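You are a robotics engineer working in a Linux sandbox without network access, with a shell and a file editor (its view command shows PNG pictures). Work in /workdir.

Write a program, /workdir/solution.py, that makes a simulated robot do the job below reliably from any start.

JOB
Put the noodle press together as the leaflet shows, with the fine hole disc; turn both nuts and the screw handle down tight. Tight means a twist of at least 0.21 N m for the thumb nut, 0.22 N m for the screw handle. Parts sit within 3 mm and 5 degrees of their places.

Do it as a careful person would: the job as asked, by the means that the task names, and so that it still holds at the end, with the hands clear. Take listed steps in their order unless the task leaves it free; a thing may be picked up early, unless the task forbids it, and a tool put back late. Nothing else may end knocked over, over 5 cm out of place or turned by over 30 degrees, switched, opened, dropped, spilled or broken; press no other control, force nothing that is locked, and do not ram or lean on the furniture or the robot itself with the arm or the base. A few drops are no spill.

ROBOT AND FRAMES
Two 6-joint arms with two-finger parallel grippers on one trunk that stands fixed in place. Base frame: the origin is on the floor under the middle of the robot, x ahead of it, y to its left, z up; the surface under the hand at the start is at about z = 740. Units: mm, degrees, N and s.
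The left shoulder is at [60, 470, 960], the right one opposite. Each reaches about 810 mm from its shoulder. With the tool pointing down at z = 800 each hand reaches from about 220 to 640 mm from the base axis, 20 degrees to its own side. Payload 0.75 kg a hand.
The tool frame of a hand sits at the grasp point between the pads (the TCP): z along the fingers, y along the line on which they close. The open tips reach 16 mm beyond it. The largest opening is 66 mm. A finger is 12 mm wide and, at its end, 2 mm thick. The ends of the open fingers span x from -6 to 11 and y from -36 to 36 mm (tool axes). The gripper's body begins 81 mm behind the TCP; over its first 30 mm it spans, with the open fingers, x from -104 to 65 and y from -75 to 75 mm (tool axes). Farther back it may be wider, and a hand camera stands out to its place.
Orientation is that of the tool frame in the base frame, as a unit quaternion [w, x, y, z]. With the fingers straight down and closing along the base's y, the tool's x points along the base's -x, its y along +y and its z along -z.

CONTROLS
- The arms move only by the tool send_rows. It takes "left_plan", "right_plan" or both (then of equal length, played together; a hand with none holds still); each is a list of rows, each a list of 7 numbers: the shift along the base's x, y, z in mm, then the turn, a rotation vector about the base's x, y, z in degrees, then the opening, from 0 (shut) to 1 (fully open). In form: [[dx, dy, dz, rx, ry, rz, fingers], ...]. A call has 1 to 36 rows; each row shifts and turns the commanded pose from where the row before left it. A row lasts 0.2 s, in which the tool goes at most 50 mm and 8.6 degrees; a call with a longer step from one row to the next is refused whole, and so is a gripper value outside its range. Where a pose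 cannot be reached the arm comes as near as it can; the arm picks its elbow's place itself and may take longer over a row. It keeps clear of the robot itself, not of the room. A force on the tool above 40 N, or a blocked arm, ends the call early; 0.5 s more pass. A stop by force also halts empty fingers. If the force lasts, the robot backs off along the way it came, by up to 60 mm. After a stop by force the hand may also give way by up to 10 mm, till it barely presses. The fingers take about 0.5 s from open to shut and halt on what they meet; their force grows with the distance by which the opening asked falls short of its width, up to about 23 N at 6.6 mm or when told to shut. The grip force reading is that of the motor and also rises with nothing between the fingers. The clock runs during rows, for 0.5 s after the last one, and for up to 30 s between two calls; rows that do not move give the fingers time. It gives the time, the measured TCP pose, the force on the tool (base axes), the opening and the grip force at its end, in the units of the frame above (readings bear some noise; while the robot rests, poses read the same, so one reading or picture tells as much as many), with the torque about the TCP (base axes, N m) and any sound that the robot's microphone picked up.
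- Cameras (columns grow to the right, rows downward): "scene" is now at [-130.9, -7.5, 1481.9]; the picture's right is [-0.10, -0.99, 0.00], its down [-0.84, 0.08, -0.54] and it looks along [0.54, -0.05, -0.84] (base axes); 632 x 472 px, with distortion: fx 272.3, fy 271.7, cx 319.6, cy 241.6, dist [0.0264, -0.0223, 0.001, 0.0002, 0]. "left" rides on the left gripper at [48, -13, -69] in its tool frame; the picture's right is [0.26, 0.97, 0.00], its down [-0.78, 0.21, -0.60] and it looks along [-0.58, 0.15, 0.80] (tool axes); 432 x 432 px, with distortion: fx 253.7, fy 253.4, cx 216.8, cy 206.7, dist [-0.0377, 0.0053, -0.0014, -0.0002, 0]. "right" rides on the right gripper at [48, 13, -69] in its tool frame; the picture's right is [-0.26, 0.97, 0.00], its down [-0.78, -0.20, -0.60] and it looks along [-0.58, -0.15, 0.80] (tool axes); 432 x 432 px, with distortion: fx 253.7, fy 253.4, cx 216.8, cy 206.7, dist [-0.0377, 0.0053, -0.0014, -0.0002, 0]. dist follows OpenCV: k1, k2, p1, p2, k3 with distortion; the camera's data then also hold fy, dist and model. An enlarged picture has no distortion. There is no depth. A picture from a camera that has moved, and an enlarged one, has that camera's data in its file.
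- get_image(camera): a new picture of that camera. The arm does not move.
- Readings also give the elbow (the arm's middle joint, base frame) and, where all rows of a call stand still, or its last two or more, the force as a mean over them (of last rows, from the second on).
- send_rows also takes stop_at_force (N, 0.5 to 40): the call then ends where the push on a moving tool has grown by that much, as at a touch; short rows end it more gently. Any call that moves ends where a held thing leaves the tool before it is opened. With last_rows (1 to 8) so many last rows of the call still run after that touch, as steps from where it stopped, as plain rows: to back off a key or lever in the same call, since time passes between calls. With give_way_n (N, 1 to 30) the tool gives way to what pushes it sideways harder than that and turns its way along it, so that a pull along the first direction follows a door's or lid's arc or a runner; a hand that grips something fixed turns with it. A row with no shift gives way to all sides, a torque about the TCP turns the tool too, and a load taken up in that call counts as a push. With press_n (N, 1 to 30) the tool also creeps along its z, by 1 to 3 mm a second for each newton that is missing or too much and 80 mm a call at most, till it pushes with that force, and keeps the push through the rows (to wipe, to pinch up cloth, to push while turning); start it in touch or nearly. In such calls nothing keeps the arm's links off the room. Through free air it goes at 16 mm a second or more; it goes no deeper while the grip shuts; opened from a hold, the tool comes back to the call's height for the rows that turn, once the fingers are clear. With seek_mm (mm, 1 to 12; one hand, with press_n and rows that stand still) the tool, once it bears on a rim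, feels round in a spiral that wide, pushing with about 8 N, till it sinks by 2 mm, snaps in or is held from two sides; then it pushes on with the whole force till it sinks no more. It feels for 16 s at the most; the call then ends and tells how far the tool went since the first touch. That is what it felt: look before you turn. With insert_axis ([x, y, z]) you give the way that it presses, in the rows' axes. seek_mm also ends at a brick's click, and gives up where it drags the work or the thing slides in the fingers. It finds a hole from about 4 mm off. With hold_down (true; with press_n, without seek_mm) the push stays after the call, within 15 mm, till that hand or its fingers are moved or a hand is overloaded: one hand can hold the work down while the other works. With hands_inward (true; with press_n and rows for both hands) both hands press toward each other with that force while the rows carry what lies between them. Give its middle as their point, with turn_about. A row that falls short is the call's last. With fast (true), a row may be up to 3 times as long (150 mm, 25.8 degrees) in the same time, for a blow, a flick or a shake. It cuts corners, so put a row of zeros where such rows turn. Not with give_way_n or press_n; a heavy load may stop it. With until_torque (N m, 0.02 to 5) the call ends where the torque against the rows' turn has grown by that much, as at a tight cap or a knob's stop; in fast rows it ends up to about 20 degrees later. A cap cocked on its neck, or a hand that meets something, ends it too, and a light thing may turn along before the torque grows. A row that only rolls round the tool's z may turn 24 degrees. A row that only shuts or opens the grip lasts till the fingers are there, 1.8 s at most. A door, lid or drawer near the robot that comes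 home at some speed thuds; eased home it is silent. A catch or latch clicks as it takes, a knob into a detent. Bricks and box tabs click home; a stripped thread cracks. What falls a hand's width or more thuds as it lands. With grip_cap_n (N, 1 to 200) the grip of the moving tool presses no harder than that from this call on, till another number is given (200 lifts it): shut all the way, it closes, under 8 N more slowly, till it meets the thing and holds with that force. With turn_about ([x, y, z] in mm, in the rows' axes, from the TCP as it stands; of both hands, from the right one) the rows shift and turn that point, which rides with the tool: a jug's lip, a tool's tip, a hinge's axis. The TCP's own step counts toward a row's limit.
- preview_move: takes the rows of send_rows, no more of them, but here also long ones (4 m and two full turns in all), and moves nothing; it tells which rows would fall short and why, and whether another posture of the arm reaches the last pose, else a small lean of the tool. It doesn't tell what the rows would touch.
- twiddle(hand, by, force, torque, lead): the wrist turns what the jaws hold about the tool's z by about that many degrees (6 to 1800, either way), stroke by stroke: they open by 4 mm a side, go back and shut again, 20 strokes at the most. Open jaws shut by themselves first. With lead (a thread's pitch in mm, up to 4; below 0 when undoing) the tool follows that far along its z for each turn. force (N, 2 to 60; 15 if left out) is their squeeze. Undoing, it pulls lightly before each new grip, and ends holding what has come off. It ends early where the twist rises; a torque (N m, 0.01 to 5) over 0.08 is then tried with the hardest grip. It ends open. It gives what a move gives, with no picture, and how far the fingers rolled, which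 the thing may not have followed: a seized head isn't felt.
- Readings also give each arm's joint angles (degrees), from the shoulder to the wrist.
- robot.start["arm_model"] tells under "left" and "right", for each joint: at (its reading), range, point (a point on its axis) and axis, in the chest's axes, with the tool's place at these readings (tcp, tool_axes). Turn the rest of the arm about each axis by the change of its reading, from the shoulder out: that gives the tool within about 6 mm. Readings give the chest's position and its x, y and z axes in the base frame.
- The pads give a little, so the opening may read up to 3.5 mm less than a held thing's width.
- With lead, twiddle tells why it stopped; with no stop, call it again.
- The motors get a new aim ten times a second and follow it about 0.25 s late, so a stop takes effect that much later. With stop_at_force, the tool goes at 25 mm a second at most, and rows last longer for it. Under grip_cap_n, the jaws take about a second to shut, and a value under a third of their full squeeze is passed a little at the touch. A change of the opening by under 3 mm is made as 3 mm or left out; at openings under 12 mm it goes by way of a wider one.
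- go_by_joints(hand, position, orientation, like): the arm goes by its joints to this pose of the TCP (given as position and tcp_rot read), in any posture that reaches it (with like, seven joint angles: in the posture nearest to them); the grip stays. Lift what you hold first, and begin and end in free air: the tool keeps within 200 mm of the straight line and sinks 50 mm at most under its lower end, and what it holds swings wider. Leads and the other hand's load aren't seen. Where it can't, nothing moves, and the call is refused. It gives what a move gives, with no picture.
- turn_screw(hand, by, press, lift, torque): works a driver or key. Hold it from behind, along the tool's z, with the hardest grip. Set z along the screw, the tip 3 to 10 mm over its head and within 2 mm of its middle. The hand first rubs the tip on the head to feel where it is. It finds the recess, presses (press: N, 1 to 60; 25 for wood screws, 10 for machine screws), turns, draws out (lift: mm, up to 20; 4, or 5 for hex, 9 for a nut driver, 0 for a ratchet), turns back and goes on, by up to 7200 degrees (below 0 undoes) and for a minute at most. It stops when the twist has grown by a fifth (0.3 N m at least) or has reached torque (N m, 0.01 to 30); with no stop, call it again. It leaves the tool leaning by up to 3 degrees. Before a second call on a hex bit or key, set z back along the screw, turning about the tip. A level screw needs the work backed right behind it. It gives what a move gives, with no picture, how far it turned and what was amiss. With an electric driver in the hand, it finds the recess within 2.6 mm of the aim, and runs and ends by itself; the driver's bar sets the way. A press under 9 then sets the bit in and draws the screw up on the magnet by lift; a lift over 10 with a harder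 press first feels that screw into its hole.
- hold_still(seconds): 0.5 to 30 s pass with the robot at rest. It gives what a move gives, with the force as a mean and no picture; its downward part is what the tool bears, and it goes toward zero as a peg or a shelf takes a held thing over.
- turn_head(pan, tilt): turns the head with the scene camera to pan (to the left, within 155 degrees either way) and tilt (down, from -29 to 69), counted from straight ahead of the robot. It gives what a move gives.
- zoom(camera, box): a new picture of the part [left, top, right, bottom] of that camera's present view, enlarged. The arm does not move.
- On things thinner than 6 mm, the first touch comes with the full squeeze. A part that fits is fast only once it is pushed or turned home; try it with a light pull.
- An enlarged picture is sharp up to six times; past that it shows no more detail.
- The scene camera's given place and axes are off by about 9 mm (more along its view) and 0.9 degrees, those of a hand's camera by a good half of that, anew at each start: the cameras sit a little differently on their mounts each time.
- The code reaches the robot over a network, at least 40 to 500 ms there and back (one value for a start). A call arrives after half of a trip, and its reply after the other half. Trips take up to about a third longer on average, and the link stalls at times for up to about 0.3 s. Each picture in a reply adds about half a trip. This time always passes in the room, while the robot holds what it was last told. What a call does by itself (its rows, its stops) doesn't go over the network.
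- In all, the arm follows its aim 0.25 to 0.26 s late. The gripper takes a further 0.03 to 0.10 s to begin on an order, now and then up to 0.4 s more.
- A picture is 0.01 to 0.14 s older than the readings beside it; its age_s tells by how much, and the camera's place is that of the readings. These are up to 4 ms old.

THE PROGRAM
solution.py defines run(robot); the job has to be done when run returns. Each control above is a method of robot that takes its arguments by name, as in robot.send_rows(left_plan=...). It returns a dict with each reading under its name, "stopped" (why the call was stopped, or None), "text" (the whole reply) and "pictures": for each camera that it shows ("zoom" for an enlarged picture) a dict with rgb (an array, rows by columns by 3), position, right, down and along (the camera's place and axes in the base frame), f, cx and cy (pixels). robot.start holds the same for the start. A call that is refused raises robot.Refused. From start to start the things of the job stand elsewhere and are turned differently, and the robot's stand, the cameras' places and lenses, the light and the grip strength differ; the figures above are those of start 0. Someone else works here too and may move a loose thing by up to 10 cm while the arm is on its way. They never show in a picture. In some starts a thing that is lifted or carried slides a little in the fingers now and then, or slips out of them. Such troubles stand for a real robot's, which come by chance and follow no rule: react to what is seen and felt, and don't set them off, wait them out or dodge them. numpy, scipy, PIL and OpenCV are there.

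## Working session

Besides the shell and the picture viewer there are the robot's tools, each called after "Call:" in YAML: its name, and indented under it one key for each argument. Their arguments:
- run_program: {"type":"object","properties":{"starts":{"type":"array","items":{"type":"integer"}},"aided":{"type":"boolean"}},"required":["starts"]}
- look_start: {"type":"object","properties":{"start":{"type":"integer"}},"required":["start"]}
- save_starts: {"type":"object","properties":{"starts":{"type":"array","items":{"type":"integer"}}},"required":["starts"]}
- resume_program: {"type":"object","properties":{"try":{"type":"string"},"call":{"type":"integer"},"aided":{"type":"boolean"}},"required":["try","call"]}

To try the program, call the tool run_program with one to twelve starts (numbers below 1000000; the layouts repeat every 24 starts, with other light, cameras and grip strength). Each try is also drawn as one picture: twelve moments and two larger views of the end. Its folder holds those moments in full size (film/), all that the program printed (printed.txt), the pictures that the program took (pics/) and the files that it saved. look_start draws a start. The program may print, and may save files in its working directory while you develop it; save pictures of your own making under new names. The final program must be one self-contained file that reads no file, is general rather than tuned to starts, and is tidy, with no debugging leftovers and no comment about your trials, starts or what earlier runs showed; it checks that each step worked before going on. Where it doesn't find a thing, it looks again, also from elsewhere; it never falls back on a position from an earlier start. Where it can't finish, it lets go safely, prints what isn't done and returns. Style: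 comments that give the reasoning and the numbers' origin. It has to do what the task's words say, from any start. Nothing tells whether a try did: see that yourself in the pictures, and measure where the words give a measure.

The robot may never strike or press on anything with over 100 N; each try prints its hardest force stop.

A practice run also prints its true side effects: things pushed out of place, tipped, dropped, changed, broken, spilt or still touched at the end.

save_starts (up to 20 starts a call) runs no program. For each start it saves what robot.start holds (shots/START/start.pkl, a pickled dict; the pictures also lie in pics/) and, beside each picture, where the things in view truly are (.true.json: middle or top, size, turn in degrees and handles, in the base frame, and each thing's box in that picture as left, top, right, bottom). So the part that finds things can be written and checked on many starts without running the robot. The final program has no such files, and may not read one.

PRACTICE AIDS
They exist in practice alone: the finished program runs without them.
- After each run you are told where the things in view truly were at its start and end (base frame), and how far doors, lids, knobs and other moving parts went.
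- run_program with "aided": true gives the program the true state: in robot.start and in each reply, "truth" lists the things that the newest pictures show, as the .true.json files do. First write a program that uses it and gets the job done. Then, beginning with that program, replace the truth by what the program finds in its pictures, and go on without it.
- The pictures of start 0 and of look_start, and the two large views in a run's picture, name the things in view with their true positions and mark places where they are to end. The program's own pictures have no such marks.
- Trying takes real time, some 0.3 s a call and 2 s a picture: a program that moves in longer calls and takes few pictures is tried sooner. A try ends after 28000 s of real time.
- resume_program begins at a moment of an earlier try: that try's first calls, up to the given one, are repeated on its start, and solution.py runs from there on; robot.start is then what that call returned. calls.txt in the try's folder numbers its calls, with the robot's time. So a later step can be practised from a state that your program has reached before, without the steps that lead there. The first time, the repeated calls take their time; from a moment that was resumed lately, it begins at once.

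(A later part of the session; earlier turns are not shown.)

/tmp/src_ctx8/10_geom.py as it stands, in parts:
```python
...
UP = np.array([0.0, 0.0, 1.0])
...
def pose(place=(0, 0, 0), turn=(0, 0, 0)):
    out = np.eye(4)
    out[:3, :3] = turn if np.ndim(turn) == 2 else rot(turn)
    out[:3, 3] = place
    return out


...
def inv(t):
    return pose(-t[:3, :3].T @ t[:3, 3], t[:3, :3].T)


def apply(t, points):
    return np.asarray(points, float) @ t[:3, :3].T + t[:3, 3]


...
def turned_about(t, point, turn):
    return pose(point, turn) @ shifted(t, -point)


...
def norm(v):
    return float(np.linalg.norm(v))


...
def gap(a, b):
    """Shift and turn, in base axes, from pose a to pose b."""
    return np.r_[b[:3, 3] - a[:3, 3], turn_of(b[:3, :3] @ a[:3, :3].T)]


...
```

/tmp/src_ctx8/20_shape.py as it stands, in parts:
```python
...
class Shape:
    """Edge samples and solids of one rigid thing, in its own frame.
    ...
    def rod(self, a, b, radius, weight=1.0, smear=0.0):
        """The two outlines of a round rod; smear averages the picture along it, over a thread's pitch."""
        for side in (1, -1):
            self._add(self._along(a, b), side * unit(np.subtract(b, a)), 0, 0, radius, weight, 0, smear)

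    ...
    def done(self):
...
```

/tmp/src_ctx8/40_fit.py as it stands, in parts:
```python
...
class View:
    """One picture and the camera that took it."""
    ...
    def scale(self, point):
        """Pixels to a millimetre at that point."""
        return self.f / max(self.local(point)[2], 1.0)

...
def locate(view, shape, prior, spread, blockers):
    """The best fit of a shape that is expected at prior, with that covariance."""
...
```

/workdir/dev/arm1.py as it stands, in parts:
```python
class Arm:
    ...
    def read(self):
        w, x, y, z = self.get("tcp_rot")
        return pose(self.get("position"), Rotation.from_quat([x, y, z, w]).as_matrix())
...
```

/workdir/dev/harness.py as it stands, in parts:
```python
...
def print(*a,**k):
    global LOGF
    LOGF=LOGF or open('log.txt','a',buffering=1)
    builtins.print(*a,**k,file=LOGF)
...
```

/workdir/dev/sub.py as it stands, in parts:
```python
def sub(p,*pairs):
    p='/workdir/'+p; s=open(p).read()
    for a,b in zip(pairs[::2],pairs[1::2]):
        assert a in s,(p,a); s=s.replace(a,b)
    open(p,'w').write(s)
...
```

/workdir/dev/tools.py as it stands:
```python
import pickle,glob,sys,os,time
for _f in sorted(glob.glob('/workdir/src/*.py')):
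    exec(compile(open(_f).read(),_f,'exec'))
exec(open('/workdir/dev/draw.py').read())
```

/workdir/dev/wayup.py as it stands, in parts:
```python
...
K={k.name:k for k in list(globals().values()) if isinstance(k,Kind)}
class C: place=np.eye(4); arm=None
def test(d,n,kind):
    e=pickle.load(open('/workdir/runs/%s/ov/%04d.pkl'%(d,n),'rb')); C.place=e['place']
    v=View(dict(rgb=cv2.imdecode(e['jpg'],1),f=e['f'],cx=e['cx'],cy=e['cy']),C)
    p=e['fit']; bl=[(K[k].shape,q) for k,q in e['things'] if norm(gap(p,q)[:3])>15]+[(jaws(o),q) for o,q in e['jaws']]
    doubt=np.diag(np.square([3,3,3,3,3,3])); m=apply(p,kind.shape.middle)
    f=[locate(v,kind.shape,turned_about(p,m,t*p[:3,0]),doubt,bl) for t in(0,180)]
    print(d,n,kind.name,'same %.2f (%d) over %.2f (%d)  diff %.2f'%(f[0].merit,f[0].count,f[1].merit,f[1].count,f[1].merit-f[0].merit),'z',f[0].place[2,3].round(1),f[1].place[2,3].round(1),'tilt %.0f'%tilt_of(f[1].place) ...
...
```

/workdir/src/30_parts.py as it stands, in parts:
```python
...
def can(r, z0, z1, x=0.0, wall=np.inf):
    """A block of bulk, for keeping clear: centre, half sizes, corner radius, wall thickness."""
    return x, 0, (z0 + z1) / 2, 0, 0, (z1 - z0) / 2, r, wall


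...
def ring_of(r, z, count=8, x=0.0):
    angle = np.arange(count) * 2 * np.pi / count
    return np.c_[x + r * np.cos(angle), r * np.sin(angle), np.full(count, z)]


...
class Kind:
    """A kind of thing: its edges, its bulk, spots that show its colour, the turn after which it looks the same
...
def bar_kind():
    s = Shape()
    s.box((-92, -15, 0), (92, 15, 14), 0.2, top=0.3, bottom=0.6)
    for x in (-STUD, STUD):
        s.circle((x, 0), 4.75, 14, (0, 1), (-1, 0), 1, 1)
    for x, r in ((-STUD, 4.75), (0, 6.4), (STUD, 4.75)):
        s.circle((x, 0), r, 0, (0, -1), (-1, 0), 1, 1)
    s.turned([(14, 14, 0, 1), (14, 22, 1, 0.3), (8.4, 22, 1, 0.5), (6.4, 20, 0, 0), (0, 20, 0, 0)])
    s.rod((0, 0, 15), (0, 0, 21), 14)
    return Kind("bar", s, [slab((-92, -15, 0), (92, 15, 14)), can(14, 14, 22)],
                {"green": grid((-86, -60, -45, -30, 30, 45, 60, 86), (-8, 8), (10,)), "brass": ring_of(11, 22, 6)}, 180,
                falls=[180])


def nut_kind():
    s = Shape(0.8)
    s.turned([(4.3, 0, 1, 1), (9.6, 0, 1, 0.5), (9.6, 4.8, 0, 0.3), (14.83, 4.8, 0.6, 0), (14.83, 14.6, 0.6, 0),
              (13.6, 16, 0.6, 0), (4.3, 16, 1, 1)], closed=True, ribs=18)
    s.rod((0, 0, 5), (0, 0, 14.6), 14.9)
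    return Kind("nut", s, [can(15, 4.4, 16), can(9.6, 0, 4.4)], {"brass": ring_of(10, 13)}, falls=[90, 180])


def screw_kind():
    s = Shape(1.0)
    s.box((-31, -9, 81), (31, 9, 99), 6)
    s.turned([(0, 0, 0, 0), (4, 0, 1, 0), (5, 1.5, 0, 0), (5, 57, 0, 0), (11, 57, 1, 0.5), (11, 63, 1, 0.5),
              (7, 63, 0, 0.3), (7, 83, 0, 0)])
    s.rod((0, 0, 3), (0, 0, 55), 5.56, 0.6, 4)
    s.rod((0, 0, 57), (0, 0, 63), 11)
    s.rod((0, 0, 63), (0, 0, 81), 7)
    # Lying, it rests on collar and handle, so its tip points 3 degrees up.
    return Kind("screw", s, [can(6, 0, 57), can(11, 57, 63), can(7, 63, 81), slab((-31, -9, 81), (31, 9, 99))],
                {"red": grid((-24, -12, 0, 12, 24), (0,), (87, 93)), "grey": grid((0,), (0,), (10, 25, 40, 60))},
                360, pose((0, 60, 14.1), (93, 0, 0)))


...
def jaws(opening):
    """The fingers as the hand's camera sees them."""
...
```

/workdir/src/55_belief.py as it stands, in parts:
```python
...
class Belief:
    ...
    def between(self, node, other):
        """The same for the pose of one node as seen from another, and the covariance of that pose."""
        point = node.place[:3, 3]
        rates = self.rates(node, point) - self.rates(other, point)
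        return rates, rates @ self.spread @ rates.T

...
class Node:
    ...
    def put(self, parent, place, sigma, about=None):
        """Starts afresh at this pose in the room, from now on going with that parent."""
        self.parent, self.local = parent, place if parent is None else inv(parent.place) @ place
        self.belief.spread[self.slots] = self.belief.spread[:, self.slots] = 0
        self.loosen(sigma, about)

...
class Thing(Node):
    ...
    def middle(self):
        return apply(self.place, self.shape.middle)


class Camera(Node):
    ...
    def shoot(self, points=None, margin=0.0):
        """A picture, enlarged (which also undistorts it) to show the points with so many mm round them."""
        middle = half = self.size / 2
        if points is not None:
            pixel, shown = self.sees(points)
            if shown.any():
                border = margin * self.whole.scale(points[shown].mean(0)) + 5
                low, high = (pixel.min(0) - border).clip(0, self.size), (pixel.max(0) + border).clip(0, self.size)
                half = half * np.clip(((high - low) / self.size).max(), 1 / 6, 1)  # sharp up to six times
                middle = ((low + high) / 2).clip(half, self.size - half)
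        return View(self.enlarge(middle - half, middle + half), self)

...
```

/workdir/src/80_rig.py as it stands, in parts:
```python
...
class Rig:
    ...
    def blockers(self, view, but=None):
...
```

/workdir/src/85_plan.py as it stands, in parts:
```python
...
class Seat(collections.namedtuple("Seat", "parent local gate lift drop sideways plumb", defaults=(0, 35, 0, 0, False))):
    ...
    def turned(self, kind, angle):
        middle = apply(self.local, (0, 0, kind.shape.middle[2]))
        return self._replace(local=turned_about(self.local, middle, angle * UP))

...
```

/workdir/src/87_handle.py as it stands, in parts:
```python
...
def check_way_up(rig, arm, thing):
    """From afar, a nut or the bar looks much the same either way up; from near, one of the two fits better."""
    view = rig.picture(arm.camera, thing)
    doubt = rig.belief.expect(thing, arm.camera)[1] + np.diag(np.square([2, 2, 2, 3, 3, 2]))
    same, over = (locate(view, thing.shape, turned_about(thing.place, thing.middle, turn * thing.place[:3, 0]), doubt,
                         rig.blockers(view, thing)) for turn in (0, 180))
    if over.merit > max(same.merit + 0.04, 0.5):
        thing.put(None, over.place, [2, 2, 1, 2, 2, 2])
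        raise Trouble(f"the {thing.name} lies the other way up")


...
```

View /tmp/a.png

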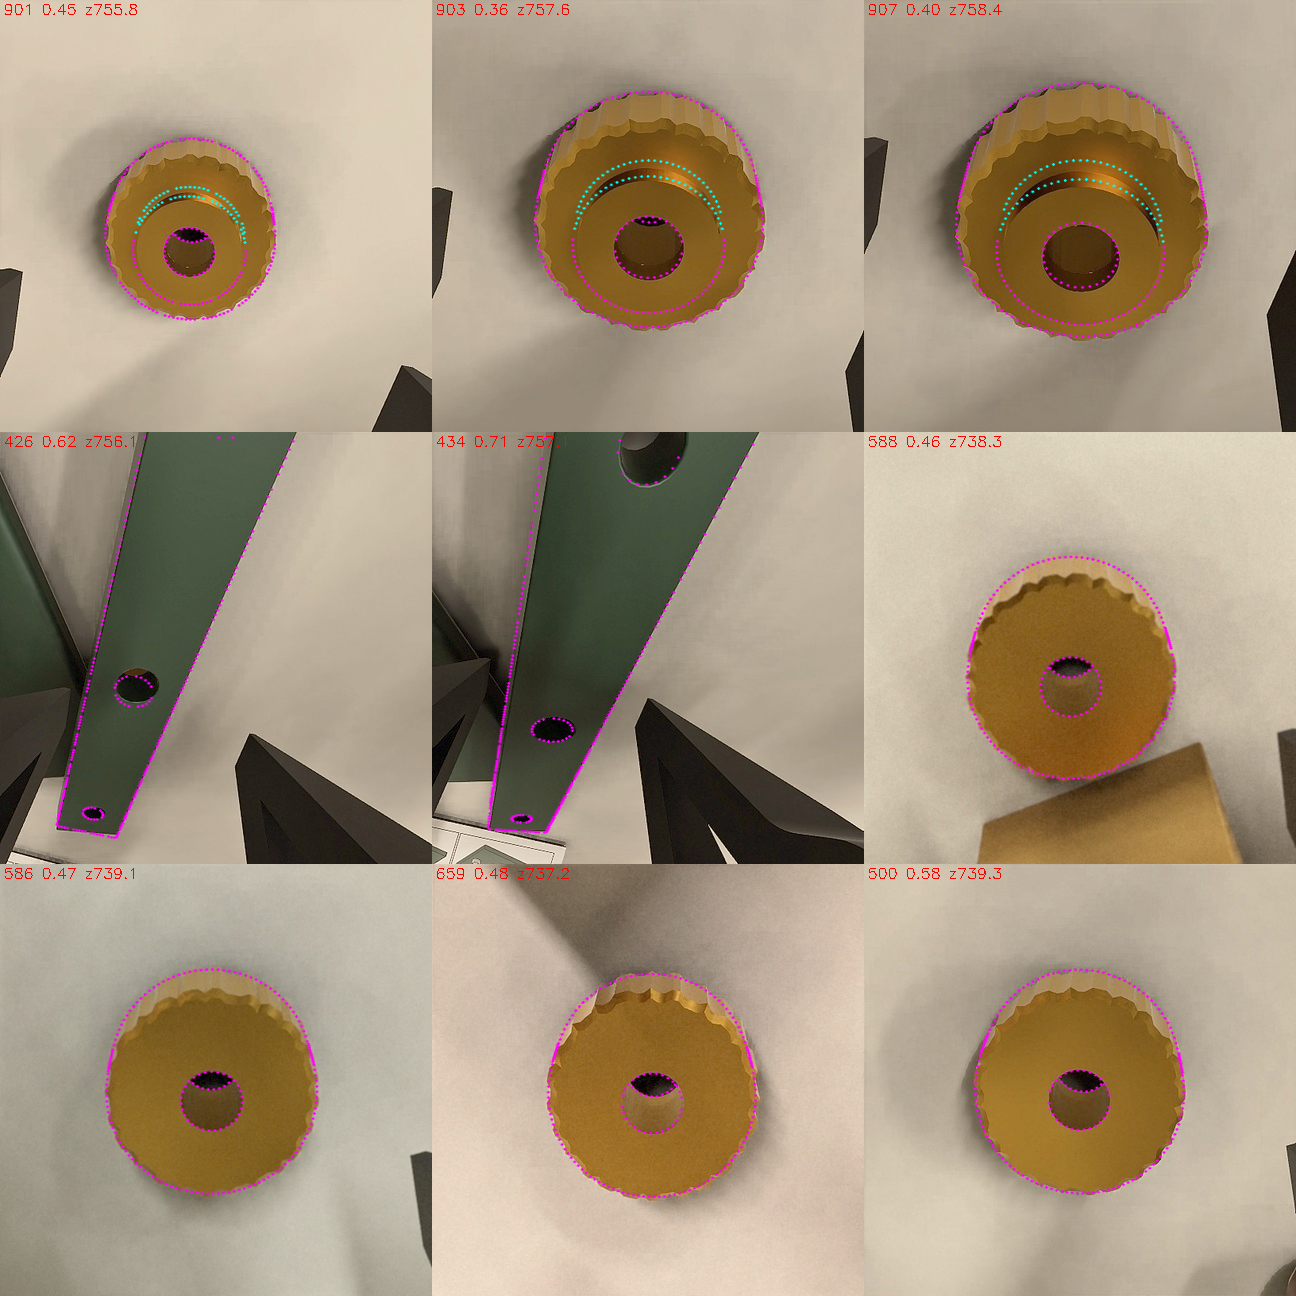

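```bash
cd /workdir; grep -h "\(left\|right\) sees .* nut" runs/038_*/log.txt | awk '{for(i=1;i<=NF;i++) if($i=="sc") print $(i+1)}' | sort -n | awk '{a[NR]=$1} END{for(p=0.05;p<1;p+=0.1) printf "%s ",a[int(NR*p)]; print NR}'
cat > dev/wayup3.py <<'E'
exec(open('/workdir/dev/wayup.py').read().split('def test')[0])
def nut(r=9.0,h=4.8,w=0.2,c=0.5):
    s = Shape(0.8)
    s.turned([(4.3, 0, 1, 1), (r, 0, w, c), (r, h, 0, c), (14.83, h, 0.6, 0), (14.83, 14.6, 0.6, 0),
              (13.6, 16, 0.6, 0), (4.3, 16, 1, 1)], closed=True, ribs=18)
    s.rod((0, 0, 5), (0, 0, 14.6), 14.9); return s.done()
def load(d,n,cap):
    e=pickle.load(open('/workdir/runs/%s/ov/%04d.pkl'%(d,n),'rb')); C.place=e['place']
    p=e['fit']; sc=e['f']/apply(inv(e['place']),p[:3,3])[2]; k=min(1,cap/sc)
    v=View(dict(rgb=cv2.resize(cv2.imdecode(e['jpg'],1),None,fx=k,fy=k,interpolation=cv2.INTER_AREA),f=e['f']*k,cx=(e['cx']+.5)*k-.5,cy=(e['cy']+.5)*k-.5),C)
    return v,p,[(K[k].shape,q) for k,q in e['things'] if norm(gap(p,q)[:3])>15]+[(jaws(o),q) for o,q in e['jaws']]
def both(S,x):
    v,p,bl=x; doubt=np.diag(np.square([3,3,3,1,1,3])); m=apply(p,(0,0,10))
    return [locate(v,S,turned_about(p,m,t*p[:3,0]),doubt,bl).merit for t in(0,180)]
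for cap in(9,4.5,3.5,2.5):
    F=[load('038_start5',n,cap) for n in(901,903,907)]; U=[load(*a,cap) for a in(('038_start10',588),('038_start6',586),('038_start8',659),('038_start1',500),('038_start33',560))]
    for kw in(dict(),dict(r=9.3),dict(r=8.7),dict(h=4.2),dict(h=5.4),dict(w=0),dict(w=0,c=1)):
        S=nut(**kw); print(cap,kw,'flipped',[tuple(np.round(both(S,x),2).tolist()) for x in F],'upright',[tuple(np.round(both(S,x),2).tolist()) for x in U])
E
python3 dev/wayup3.py
```

```text
0.14 0.41 0.54 0.58 0.62 0.65 0.68 0.70 0.73 0.82 487
9 {} flipped [(0.53, 0.64), (0.46, 0.61), (0.5, 0.64)] upright [(0.48, 0.29), (0.47, 0.27), (0.48, 0.42), (0.57, 0.34), (0.49, 0.46)]
9 {'r': 9.3} flipped [(0.53, 0.54), (0.46, 0.46), (0.51, 0.41)] upright [(0.48, 0.27), (0.47, 0.37), (0.48, 0.42), (0.57, 0.34), (0.49, 0.46)]
9 {'r': 8.7} flipped [(0.53, 0.59), (0.46, 0.56), (0.5, 0.57)] upright [(0.48, 0.28), (0.47, 0.27), (0.48, 0.42), (0.57, 0.34), (0.49, 0.46)]
9 {'h': 4.2} flipped [(0.55, 0.62), (0.45, 0.55), (0.45, 0.52)] upright [(0.47, 0.25), (0.48, 0.36), (0.48, 0.41), (0.54, 0.34), (0.49, 0.49)]
9 {'h': 5.4} flipped [(0.51, 0.62), (0.46, 0.55), (0.49, 0.62)] upright [(0.47, 0.28), (0.46, 0.26), (0.49, 0.42), (0.59, 0.36), (0.47, 0.47)]
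9 {'w': 0} flipped [(0.53, 0.64), (0.46, 0.6), (0.51, 0.63)] upright [(0.48, 0.3), (0.47, 0.28), (0.48, 0.35), (0.58, 0.36), (0.48, 0.48)]
9 {'w': 0, 'c': 1} flipped [(0.53, 0.62), (0.46, 0.58), (0.51, 0.6)] upright [(0.48, 0.27), (0.47, 0.24), (0.48, 0.31), (0.58, 0.31), (0.48, 0.41)]
4.5 {} flipped [(0.54, 0.61), (0.55, 0.58), (0.58, 0.62)] upright [(0.63, 0.35), (0.63, 0.33), (0.6, 0.36), (0.67, 0.37), (0.65, 0.39)]
4.5 {'r': 9.3} flipped [(0.54, 0.52), (0.55, 0.52), (0.58, 0.55)] upright [(0.62, 0.35), (0.63, 0.34), (0.59, 0.37), (0.67, 0.37), (0.66, 0.39)]
4.5 {'r': 8.7} flipped [(0.54, 0.59), (0.55, 0.55), (0.57, 0.58)] upright [(0.63, 0.36), (0.63, 0.33), (0.6, 0.37), (0.67, 0.37), (0.65, 0.4)]
4.5 {'h': 4.2} flipped [(0.55, 0.59), (0.55, 0.56), (0.59, 0.55)] upright [(0.64, 0.33), (0.65, 0.32), (0.6, 0.38), (0.68, 0.34), (0.65, 0.38)]
4.5 {'h': 5.4} flipped [(0.52, 0.63), (0.51, 0.64), (0.54, 0.67)] upright [(0.61, 0.37), (0.61, 0.33), (0.57, 0.35), (0.67, 0.39), (0.63, 0.42)]
4.5 {'w': 0} flipped [(0.54, 0.61), (0.54, 0.59), (0.58, 0.63)] upright [(0.63, 0.37), (0.62, 0.35), (0.6, 0.38), (0.68, 0.39), (0.66, 0.4)]
4.5 {'w': 0, 'c': 1} flipped [(0.54, 0.6), (0.54, 0.56), (0.58, 0.61)] upright [(0.63, 0.31), (0.62, 0.3), (0.6, 0.33), (0.68, 0.33), (0.66, 0.35)]
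3.5 {} flipped [(0.56, 0.64), (0.65, 0.65), (0.67, 0.67)] upright [(0.7, 0.42), (0.71, 0.41), (0.69, 0.39), (0.74, 0.4), (0.77, 0.43)]
3.5 {'r': 9.3} flipped [(0.56, 0.55), (0.65, 0.58), (0.67, 0.61)] upright [(0.69, 0.42), (0.71, 0.41), (0.68, 0.41), (0.74, 0.4), (0.77, 0.43)]
3.5 {'r': 8.7} flipped [(0.56, 0.64), (0.65, 0.64), (0.67, 0.65)] upright [(0.7, 0.43), (0.71, 0.41), (0.69, 0.39), (0.74, 0.4), (0.74, 0.43)]
3.5 {'h': 4.2} flipped [(0.58, 0.62), (0.67, 0.63), (0.67, 0.6)] upright [(0.72, 0.41), (0.73, 0.41), (0.69, 0.41), (0.74, 0.38), (0.75, 0.4)]
3.5 {'h': 5.4} flipped [(0.54, 0.68), (0.59, 0.71), (0.59, 0.7)] upright [(0.69, 0.43), (0.69, 0.39), (0.66, 0.4), (0.72, 0.41), (0.72, 0.44)]
3.5 {'w': 0} flipped [(0.57, 0.63), (0.64, 0.67), (0.67, 0.68)] upright [(0.71, 0.44), (0.73, 0.42), (0.67, 0.4), (0.73, 0.41), (0.73, 0.44)]
3.5 {'w': 0, 'c': 1} flipped [(0.57, 0.62), (0.64, 0.64), (0.67, 0.65)] upright [(0.71, 0.38), (0.73, 0.36), (0.67, 0.36), (0.73, 0.36), (0.73, 0.38)]
2.5 {} flipped [(0.63, 0.67), (0.7, 0.73), (0.73, 0.74)] upright [(0.78, 0.49), (0.82, 0.5), (0.77, 0.43), (0.8, 0.42), (0.78, 0.47)]
2.5 {'r': 9.3} flipped [(0.63, 0.59), (0.7, 0.66), (0.69, 0.67)] upright [(0.77, 0.48), (0.82, 0.49), (0.77, 0.44), (0.8, 0.42), (0.78, 0.46)]
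2.5 {'r': 8.7} flipped [(0.63, 0.7), (0.7, 0.73), (0.73, 0.74)] upright [(0.78, 0.49), (0.82, 0.49), (0.77, 0.43), (0.8, 0.43), (0.78, 0.47)]
2.5 {'h': 4.2} flipped [(0.65, 0.63), (0.73, 0.69), (0.73, 0.68)] upright [(0.79, 0.45), (0.83, 0.48), (0.76, 0.41), (0.79, 0.43), (0.81, 0.46)]
2.5 {'h': 5.4} flipped [(0.6, 0.72), (0.63, 0.74), (0.66, 0.76)] upright [(0.75, 0.49), (0.78, 0.46), (0.74, 0.44), (0.78, 0.45), (0.74, 0.46)]
2.5 {'w': 0} flipped [(0.63, 0.67), (0.66, 0.73), (0.72, 0.77)] upright [(0.77, 0.49), (0.82, 0.5), (0.76, 0.43), (0.78, 0.42), (0.79, 0.48)]
2.5 {'w': 0, 'c': 1} flipped [(0.63, 0.66), (0.66, 0.73), (0.72, 0.73)] upright [(0.77, 0.42), (0.82, 0.43), (0.76, 0.39), (0.78, 0.35), (0.79, 0.42)]
```

```bash
cd /workdir; python3 - <<'E'
s=open('dev/wayup3.py').read()
a=s.index('def nut('); b=s.index('def load')
s=s[:a]+'''def nut(r=9.0,h=4.4,h2=5.5,w=0.2,c=0.5,H=2.5,r2=13.6):
    s = Shape(0.8)
    s.turned([(4.3, 0, 1, H), (r, 0, w, c), (r, h, 0, c), (r2,h,0.6,0),(14.83, h2, 0.6, 0), (14.83, 14.6, 0.6, 0),
              (13.6, 16, 0.6, 0), (4.3, 16, H, H)], closed=True, ribs=18)
    s.rod((0, 0, h2), (0, 0, 14.6), 14.9); return s.done()
'''+s[b:]
s=s.replace("for cap in(9,4.5,3.5,2.5)","for cap in(4.5,3.5)").replace("(dict(),dict(r=9.3),dict(r=8.7),dict(h=4.2),dict(h=5.4),dict(w=0),dict(w=0,c=1))","(dict(),dict(h=4,h2=5.2),dict(h=5,h2=6.2),dict(h=5,h2=5.4,r2=14.5),dict(h=5.4,h2=6.6),dict(h=5,h2=6.2,H=1.5),dict(h=5,h2=6.2,H=4))").replace("(4.3, 0, 1, H)","(4.3, 0, H, H)")
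open('dev/wayup3.py','w').write(s)
E
python3 dev/wayup3.py
```

```text
4.5 {} flipped [(0.64, 0.73), (0.56, 0.73), (0.56, 0.75)] upright [(0.71, 0.5), (0.71, 0.51), (0.71, 0.52), (0.75, 0.51), (0.72, 0.57)]
4.5 {'h': 4, 'h2': 5.2} flipped [(0.66, 0.74), (0.56, 0.74), (0.55, 0.77)] upright [(0.71, 0.5), (0.71, 0.51), (0.7, 0.52), (0.76, 0.51), (0.71, 0.58)]
4.5 {'h': 5, 'h2': 6.2} flipped [(0.63, 0.73), (0.55, 0.71), (0.55, 0.73)] upright [(0.7, 0.5), (0.69, 0.51), (0.73, 0.51), (0.74, 0.51), (0.68, 0.56)]
4.5 {'h': 5, 'h2': 5.4, 'r2': 14.5} flipped [(0.64, 0.71), (0.56, 0.71), (0.56, 0.73)] upright [(0.71, 0.5), (0.72, 0.51), (0.7, 0.52), (0.75, 0.51), (0.71, 0.57)]
4.5 {'h': 5.4, 'h2': 6.6} flipped [(0.63, 0.71), (0.55, 0.67), (0.55, 0.69)] upright [(0.69, 0.5), (0.67, 0.51), (0.73, 0.52), (0.74, 0.51), (0.68, 0.55)]
4.5 {'h': 5, 'h2': 6.2, 'H': 1.5} flipped [(0.55, 0.68), (0.5, 0.67), (0.52, 0.68)] upright [(0.65, 0.4), (0.63, 0.41), (0.68, 0.42), (0.69, 0.4), (0.62, 0.47)]
4.5 {'h': 5, 'h2': 6.2, 'H': 4} flipped [(0.7, 0.78), (0.64, 0.76), (0.63, 0.77)] upright [(0.75, 0.58), (0.75, 0.59), (0.76, 0.6), (0.79, 0.62), (0.75, 0.64)]
3.5 {} flipped [(0.65, 0.78), (0.57, 0.79), (0.57, 0.79)] upright [(0.77, 0.51), (0.76, 0.51), (0.75, 0.52), (0.78, 0.5), (0.75, 0.53)]
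3.5 {'h': 4, 'h2': 5.2} flipped [(0.65, 0.76), (0.57, 0.79), (0.57, 0.81)] upright [(0.77, 0.5), (0.77, 0.51), (0.76, 0.53), (0.79, 0.51), (0.77, 0.53)]
3.5 {'h': 5, 'h2': 6.2} flipped [(0.64, 0.77), (0.57, 0.75), (0.56, 0.75)] upright [(0.75, 0.51), (0.74, 0.5), (0.75, 0.52), (0.78, 0.5), (0.72, 0.52)]
3.5 {'h': 5, 'h2': 5.4, 'r2': 14.5} flipped [(0.66, 0.74), (0.57, 0.76), (0.57, 0.77)] upright [(0.76, 0.51), (0.76, 0.51), (0.75, 0.52), (0.79, 0.51), (0.76, 0.53)]
3.5 {'h': 5.4, 'h2': 6.6} flipped [(0.63, 0.76), (0.55, 0.72), (0.56, 0.7)] upright [(0.74, 0.51), (0.72, 0.51), (0.76, 0.52), (0.77, 0.49), (0.72, 0.51)]
3.5 {'h': 5, 'h2': 6.2, 'H': 1.5} flipped [(0.56, 0.73), (0.56, 0.71), (0.6, 0.72)] upright [(0.71, 0.42), (0.69, 0.42), (0.71, 0.41), (0.74, 0.39), (0.69, 0.43)]
3.5 {'h': 5, 'h2': 6.2, 'H': 4} flipped [(0.71, 0.81), (0.65, 0.79), (0.64, 0.79)] upright [(0.79, 0.59), (0.78, 0.6), (0.8, 0.61), (0.82, 0.59), (0.77, 0.6)]
```

```bash
cd /workdir; python3 - <<'E'
exec(open('dev/sub.py').read())
between('src/30_parts.py','    s.turned([(4.3, 0, 1, 1), (9.6','def screw_kind','''    # The rim is scalloped, so the hole's sharp edge counts for more.
    s.turned([(4.3, 0, 2, 2), (9, 0, 0.2, 0.5), (9, 4, 0, 0.5), (13.6, 4, 0.6, 0), (14.83, 5.2, 0.6, 0),
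              (14.83, 14.6, 0.6, 0), (13.6, 16, 0.6, 0), (4.3, 16, 2, 2)], closed=True, ribs=18)
    s.rod((0, 0, 5.2), (0, 0, 14.6), 14.9)
    return Kind("nut", s, [can(15, 4, 16), can(9, 0, 4)], {"brass": ring_of(10, 13)}, falls=[90, 180])


''')
sub('src/55_belief.py',
'''                border = margin * self.whole.scale(points[shown].mean(0)) + 5
                low, high = (pixel.min(0) - border).clip(0, self.size), (pixel.max(0) + border).clip(0, self.size)
                half = half * np.clip(((high - low) / self.size).max(), 1 / 6, 1)  # sharp up to six times
''','''                scale = self.whole.scale(points[shown].mean(0))
                border = margin * scale + 5
                low, high = (pixel.min(0) - border).clip(0, self.size), (pixel.max(0) + border).clip(0, self.size)
                # It is sharp up to six times; and the shapes are not true enough for over 4.5 pixels a millimetre.
                half = half * min(max(((high - low) / self.size).max(), 1 / 6, scale / 4.5), 1)
''')
between('src/87_handle.py','    same, over = (locate','        thing.put(None, over.place','''    starts = [thing.place] + [thing.place @ turned_about(pose(), z * UP, (180, 0, 0))
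                              for z in (thing.shape.middle[2], thing.kind.bulk[0, 2])]
    same, *overs = (locate(view, thing.shape, start, doubt, rig.blockers(view, thing)) for start in starts)
    over = max(overs, key=lambda fit: fit.merit)
    if over.merit > max(same.merit, 0.5):
''')
sub('src/30_parts.py','[(14, 14, 0, 1), (14, 22, 1, 0.3), (8.4, 22, 1, 0.5), (6.4, 20, 0, 0)','[(14, 14, 0, 1), (14, 22, 1, 0.3), (8.4, 22, 1, 0.5), (6.4, 20, 0, 0)')
s=open('dev/wayup.py').read()
s=s.replace("f=[locate(v,kind.shape,turned_about(p,m,t*p[:3,0]),doubt,bl) for t in(0,180)]",
"f=[locate(v,kind.shape,st,doubt,bl) for st in [p]+[p@turned_about(pose(),z*UP,(180,0,0)) for z in(kind.shape.middle[2],kind.bulk[0,2])]]; f=[f[0],max(f[1:],key=lambda x:x.merit)]")
s=s.replace("    v=View(dict(rgb=cv2.imdecode(e['jpg'],1),f=e['f'],cx=e['cx'],cy=e['cy']),C)\n","""    sc=e['f']/apply(inv(e['place']),e['fit'][:3,3])[2]; k=min(1,4.5/sc)
    v=View(dict(rgb=cv2.resize(cv2.imdecode(e['jpg'],1),None,fx=k,fy=k,interpolation=cv2.INTER_AREA),f=e['f']*k,cx=(e['cx']+.5)*k-.5,cy=(e['cy']+.5)*k-.5),C)
""")
open('dev/wayup.py','w').write(s)
E
python3 dev/wayup.py
```

```text
038_start5 901 nut same 0.63 (168) over 0.72 (254)  diff 0.10 z 739.8 755.7 tilt 180
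038_start5 903 nut same 0.53 (172) over 0.73 (264)  diff 0.20 z 742.6 758.5 tilt 180
038_start5 907 nut same 0.53 (164) over 0.78 (260)  diff 0.24 z 739.2 759.3 tilt 179
034_start5 426 bar same 0.65 (370) over 0.70 (268)  diff 0.05 z 740.1 754.3 tilt 176
034_start5 428 bar same 0.72 (346) over 0.83 (276)  diff 0.10 z 740.8 754.9 tilt 178
034_start5 434 bar same 0.71 (374) over 0.75 (312)  diff 0.04 z 740.5 754.5 tilt 178
038_start1 453 bar same 0.93 (367) over 0.88 (222)  diff -0.05 z 739.7 753.6 tilt 180
038_start1 500 nut same 0.74 (171) over 0.48 (256)  diff -0.26 z 739.0 755.5 tilt 179
038_start1 623 nut same 0.71 (168) over 0.45 (260)  diff -0.26 z 738.7 758.4 tilt 176
038_start10 405 bar same 0.90 (316) over 0.83 (252)  diff -0.07 z 739.5 753.2 tilt 179
038_start10 458 nut same 0.72 (168) over 0.50 (258)  diff -0.22 z 738.4 755.3 tilt 180
038_start10 588 nut same 0.68 (170) over 0.43 (260)  diff -0.26 z 738.5 757.0 tilt 176
038_start2 369 bar same 0.83 (227) over 0.71 (147)  diff -0.12 z 740.4 753.1 tilt 179
038_start2 432 nut same 0.91 (111) over 0.52 (186)  diff -0.39 z 739.8 755.8 tilt 179
038_start2 470 nut same 0.76 (170) over 0.50 (257)  diff -0.26 z 738.6 755.5 tilt 180
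038_start2 622 nut same 0.68 (167) over 0.48 (254)  diff -0.19 z 739.0 756.2 tilt 180
038_start33 327 bar same 0.87 (320) over 0.81 (250)  diff -0.06 z 739.5 753.1 tilt 179
038_start33 354 bar same 0.84 (312) over 0.85 (243)  diff 0.01 z 738.5 752.2 tilt 180
038_start33 388 bar same 0.87 (328) over 0.82 (256)  diff -0.05 z 739.8 753.5 tilt 180
038_start33 433 nut same 0.77 (171) over 0.48 (255)  diff -0.29 z 739.2 755.7 tilt 180
038_start33 466 nut same 0.74 (170) over 0.53 (259)  diff -0.21 z 739.3 757.1 tilt 180
038_start33 526 nut same 0.77 (116) over 0.47 (193)  diff -0.30 z 754.9 754.9 tilt 89
038_start33 560 nut same 0.69 (171) over 0.54 (260)  diff -0.15 z 740.2 757.4 tilt 180
038_start33 661 nut same 0.76 (165) over 0.46 (256)  diff -0.31 z 737.7 756.5 tilt 175
038_start33 701 nut same 0.66 (170) over 0.50 (257)  diff -0.16 z 739.3 756.9 tilt 180
038_start35 325 bar same 0.95 (326) over 0.87 (253)  diff -0.08 z 740.3 754.2 tilt 180
038_start35 368 bar same 0.81 (325) over 0.79 (253)  diff -0.02 z 739.1 752.7 tilt 180
038_start35 416 nut same 0.81 (157) over 0.42 (251)  diff -0.40 z 739.6 759.6 tilt 179
038_start35 455 nut same 0.71 (170) over 0.49 (259)  diff -0.23 z 737.9 754.5 tilt 180
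038_start4 452 bar same 0.92 (338) over 0.90 (251)  diff -0.02 z 739.8 753.6 tilt 180
038_start4 509 nut same 0.75 (167) over 0.49 (258)  diff -0.26 z 739.0 756.1 tilt 180
038_start4 621 nut same 0.77 (168) over 0.49 (259)  diff -0.28 z 739.3 758.3 tilt 175
038_start5 334 bar same 0.94 (331) over 0.83 (216)  diff -0.11 z 739.8 753.7 tilt 179
038_start5 374 bar same 0.89 (322) over 0.83 (265)  diff -0.05 z 739.9 753.9 tilt 179
038_start5 412 bar same 0.88 (348) over 0.87 (256)  diff -0.00 z 739.6 753.4 tilt 180
038_start5 460 nut same 0.77 (164) over 0.43 (260)  diff -0.35 z 740.1 758.6 tilt 173
038_start5 499 nut same 0.72 (167) over 0.50 (258)  diff -0.23 z 739.3 758.0 tilt 175
038_start5 613 nut same 0.73 (168) over 0.51 (256)  diff -0.22 z 738.8 755.3 tilt 179
038_start6 368 bar same 0.85 (346) over 0.79 (257)  diff -0.06 z 739.9 753.4 tilt 180
038_start6 420 nut same 0.74 (165) over 0.49 (252)  diff -0.25 z 737.9 755.2 tilt 179
038_start6 540 nut same 0.74 (164) over 0.45 (255)  diff -0.28 z 739.2 755.1 tilt 179
038_start6 586 nut same 0.69 (168) over 0.48 (254)  diff -0.22 z 738.8 754.4 tilt 177
038_start8 59 nut same 0.77 (167) over 0.52 (254)  diff -0.25 z 739.8 756.3 tilt 180
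038_start8 495 bar same 0.90 (325) over 0.84 (256)  diff -0.06 z 739.1 752.4 tilt 180
038_start8 550 nut same 0.75 (168) over 0.51 (255)  diff -0.24 z 739.2 756.1 tilt 180
038_start8 659 nut same 0.66 (168) over 0.48 (255)  diff -0.18 z 738.8 756.3 tilt 180
```

```bash
cd /workdir && wc -l src/* && ls dev tools && ls | tail -30
```

```text
   113 src/10_geom.py
   145 src/20_shape.py
   232 src/30_parts.py
   223 src/40_fit.py
    46 src/50_kin.py
   175 src/55_belief.py
    44 src/60_room.py
   251 src/70_arm.py
    92 src/75_find.py
   256 src/80_rig.py
   412 src/85_plan.py
   345 src/87_handle.py
   128 src/88_thread.py
   344 src/90_job.py
  2806 total
dev:
arm1.py
base0.py
bundle.py
calB.py
calB2.py
ck.py
dims.py
draw.py
expB.py
expC.py
expD.py
expE.py
expF.py
expG.py
expH.py
expI.py
expJ.py
fails.py
fing.py
fing2.py
harness.py
lagfit.py
lay.pkl
lay.py
lifts.py
log.py
offl.py
old_40_fit.py
old_90_job.py
plantest.py
scn.pkl
scn.py
settle_test.py
show.py
sub.py
tools.py
top.py
tq.py
wayup.py
wayup2.py
wayup3.py

tools:
build.sh
mont.py
names.py
dev
pics
runs
shots
solution.py
src
start0
tools
```

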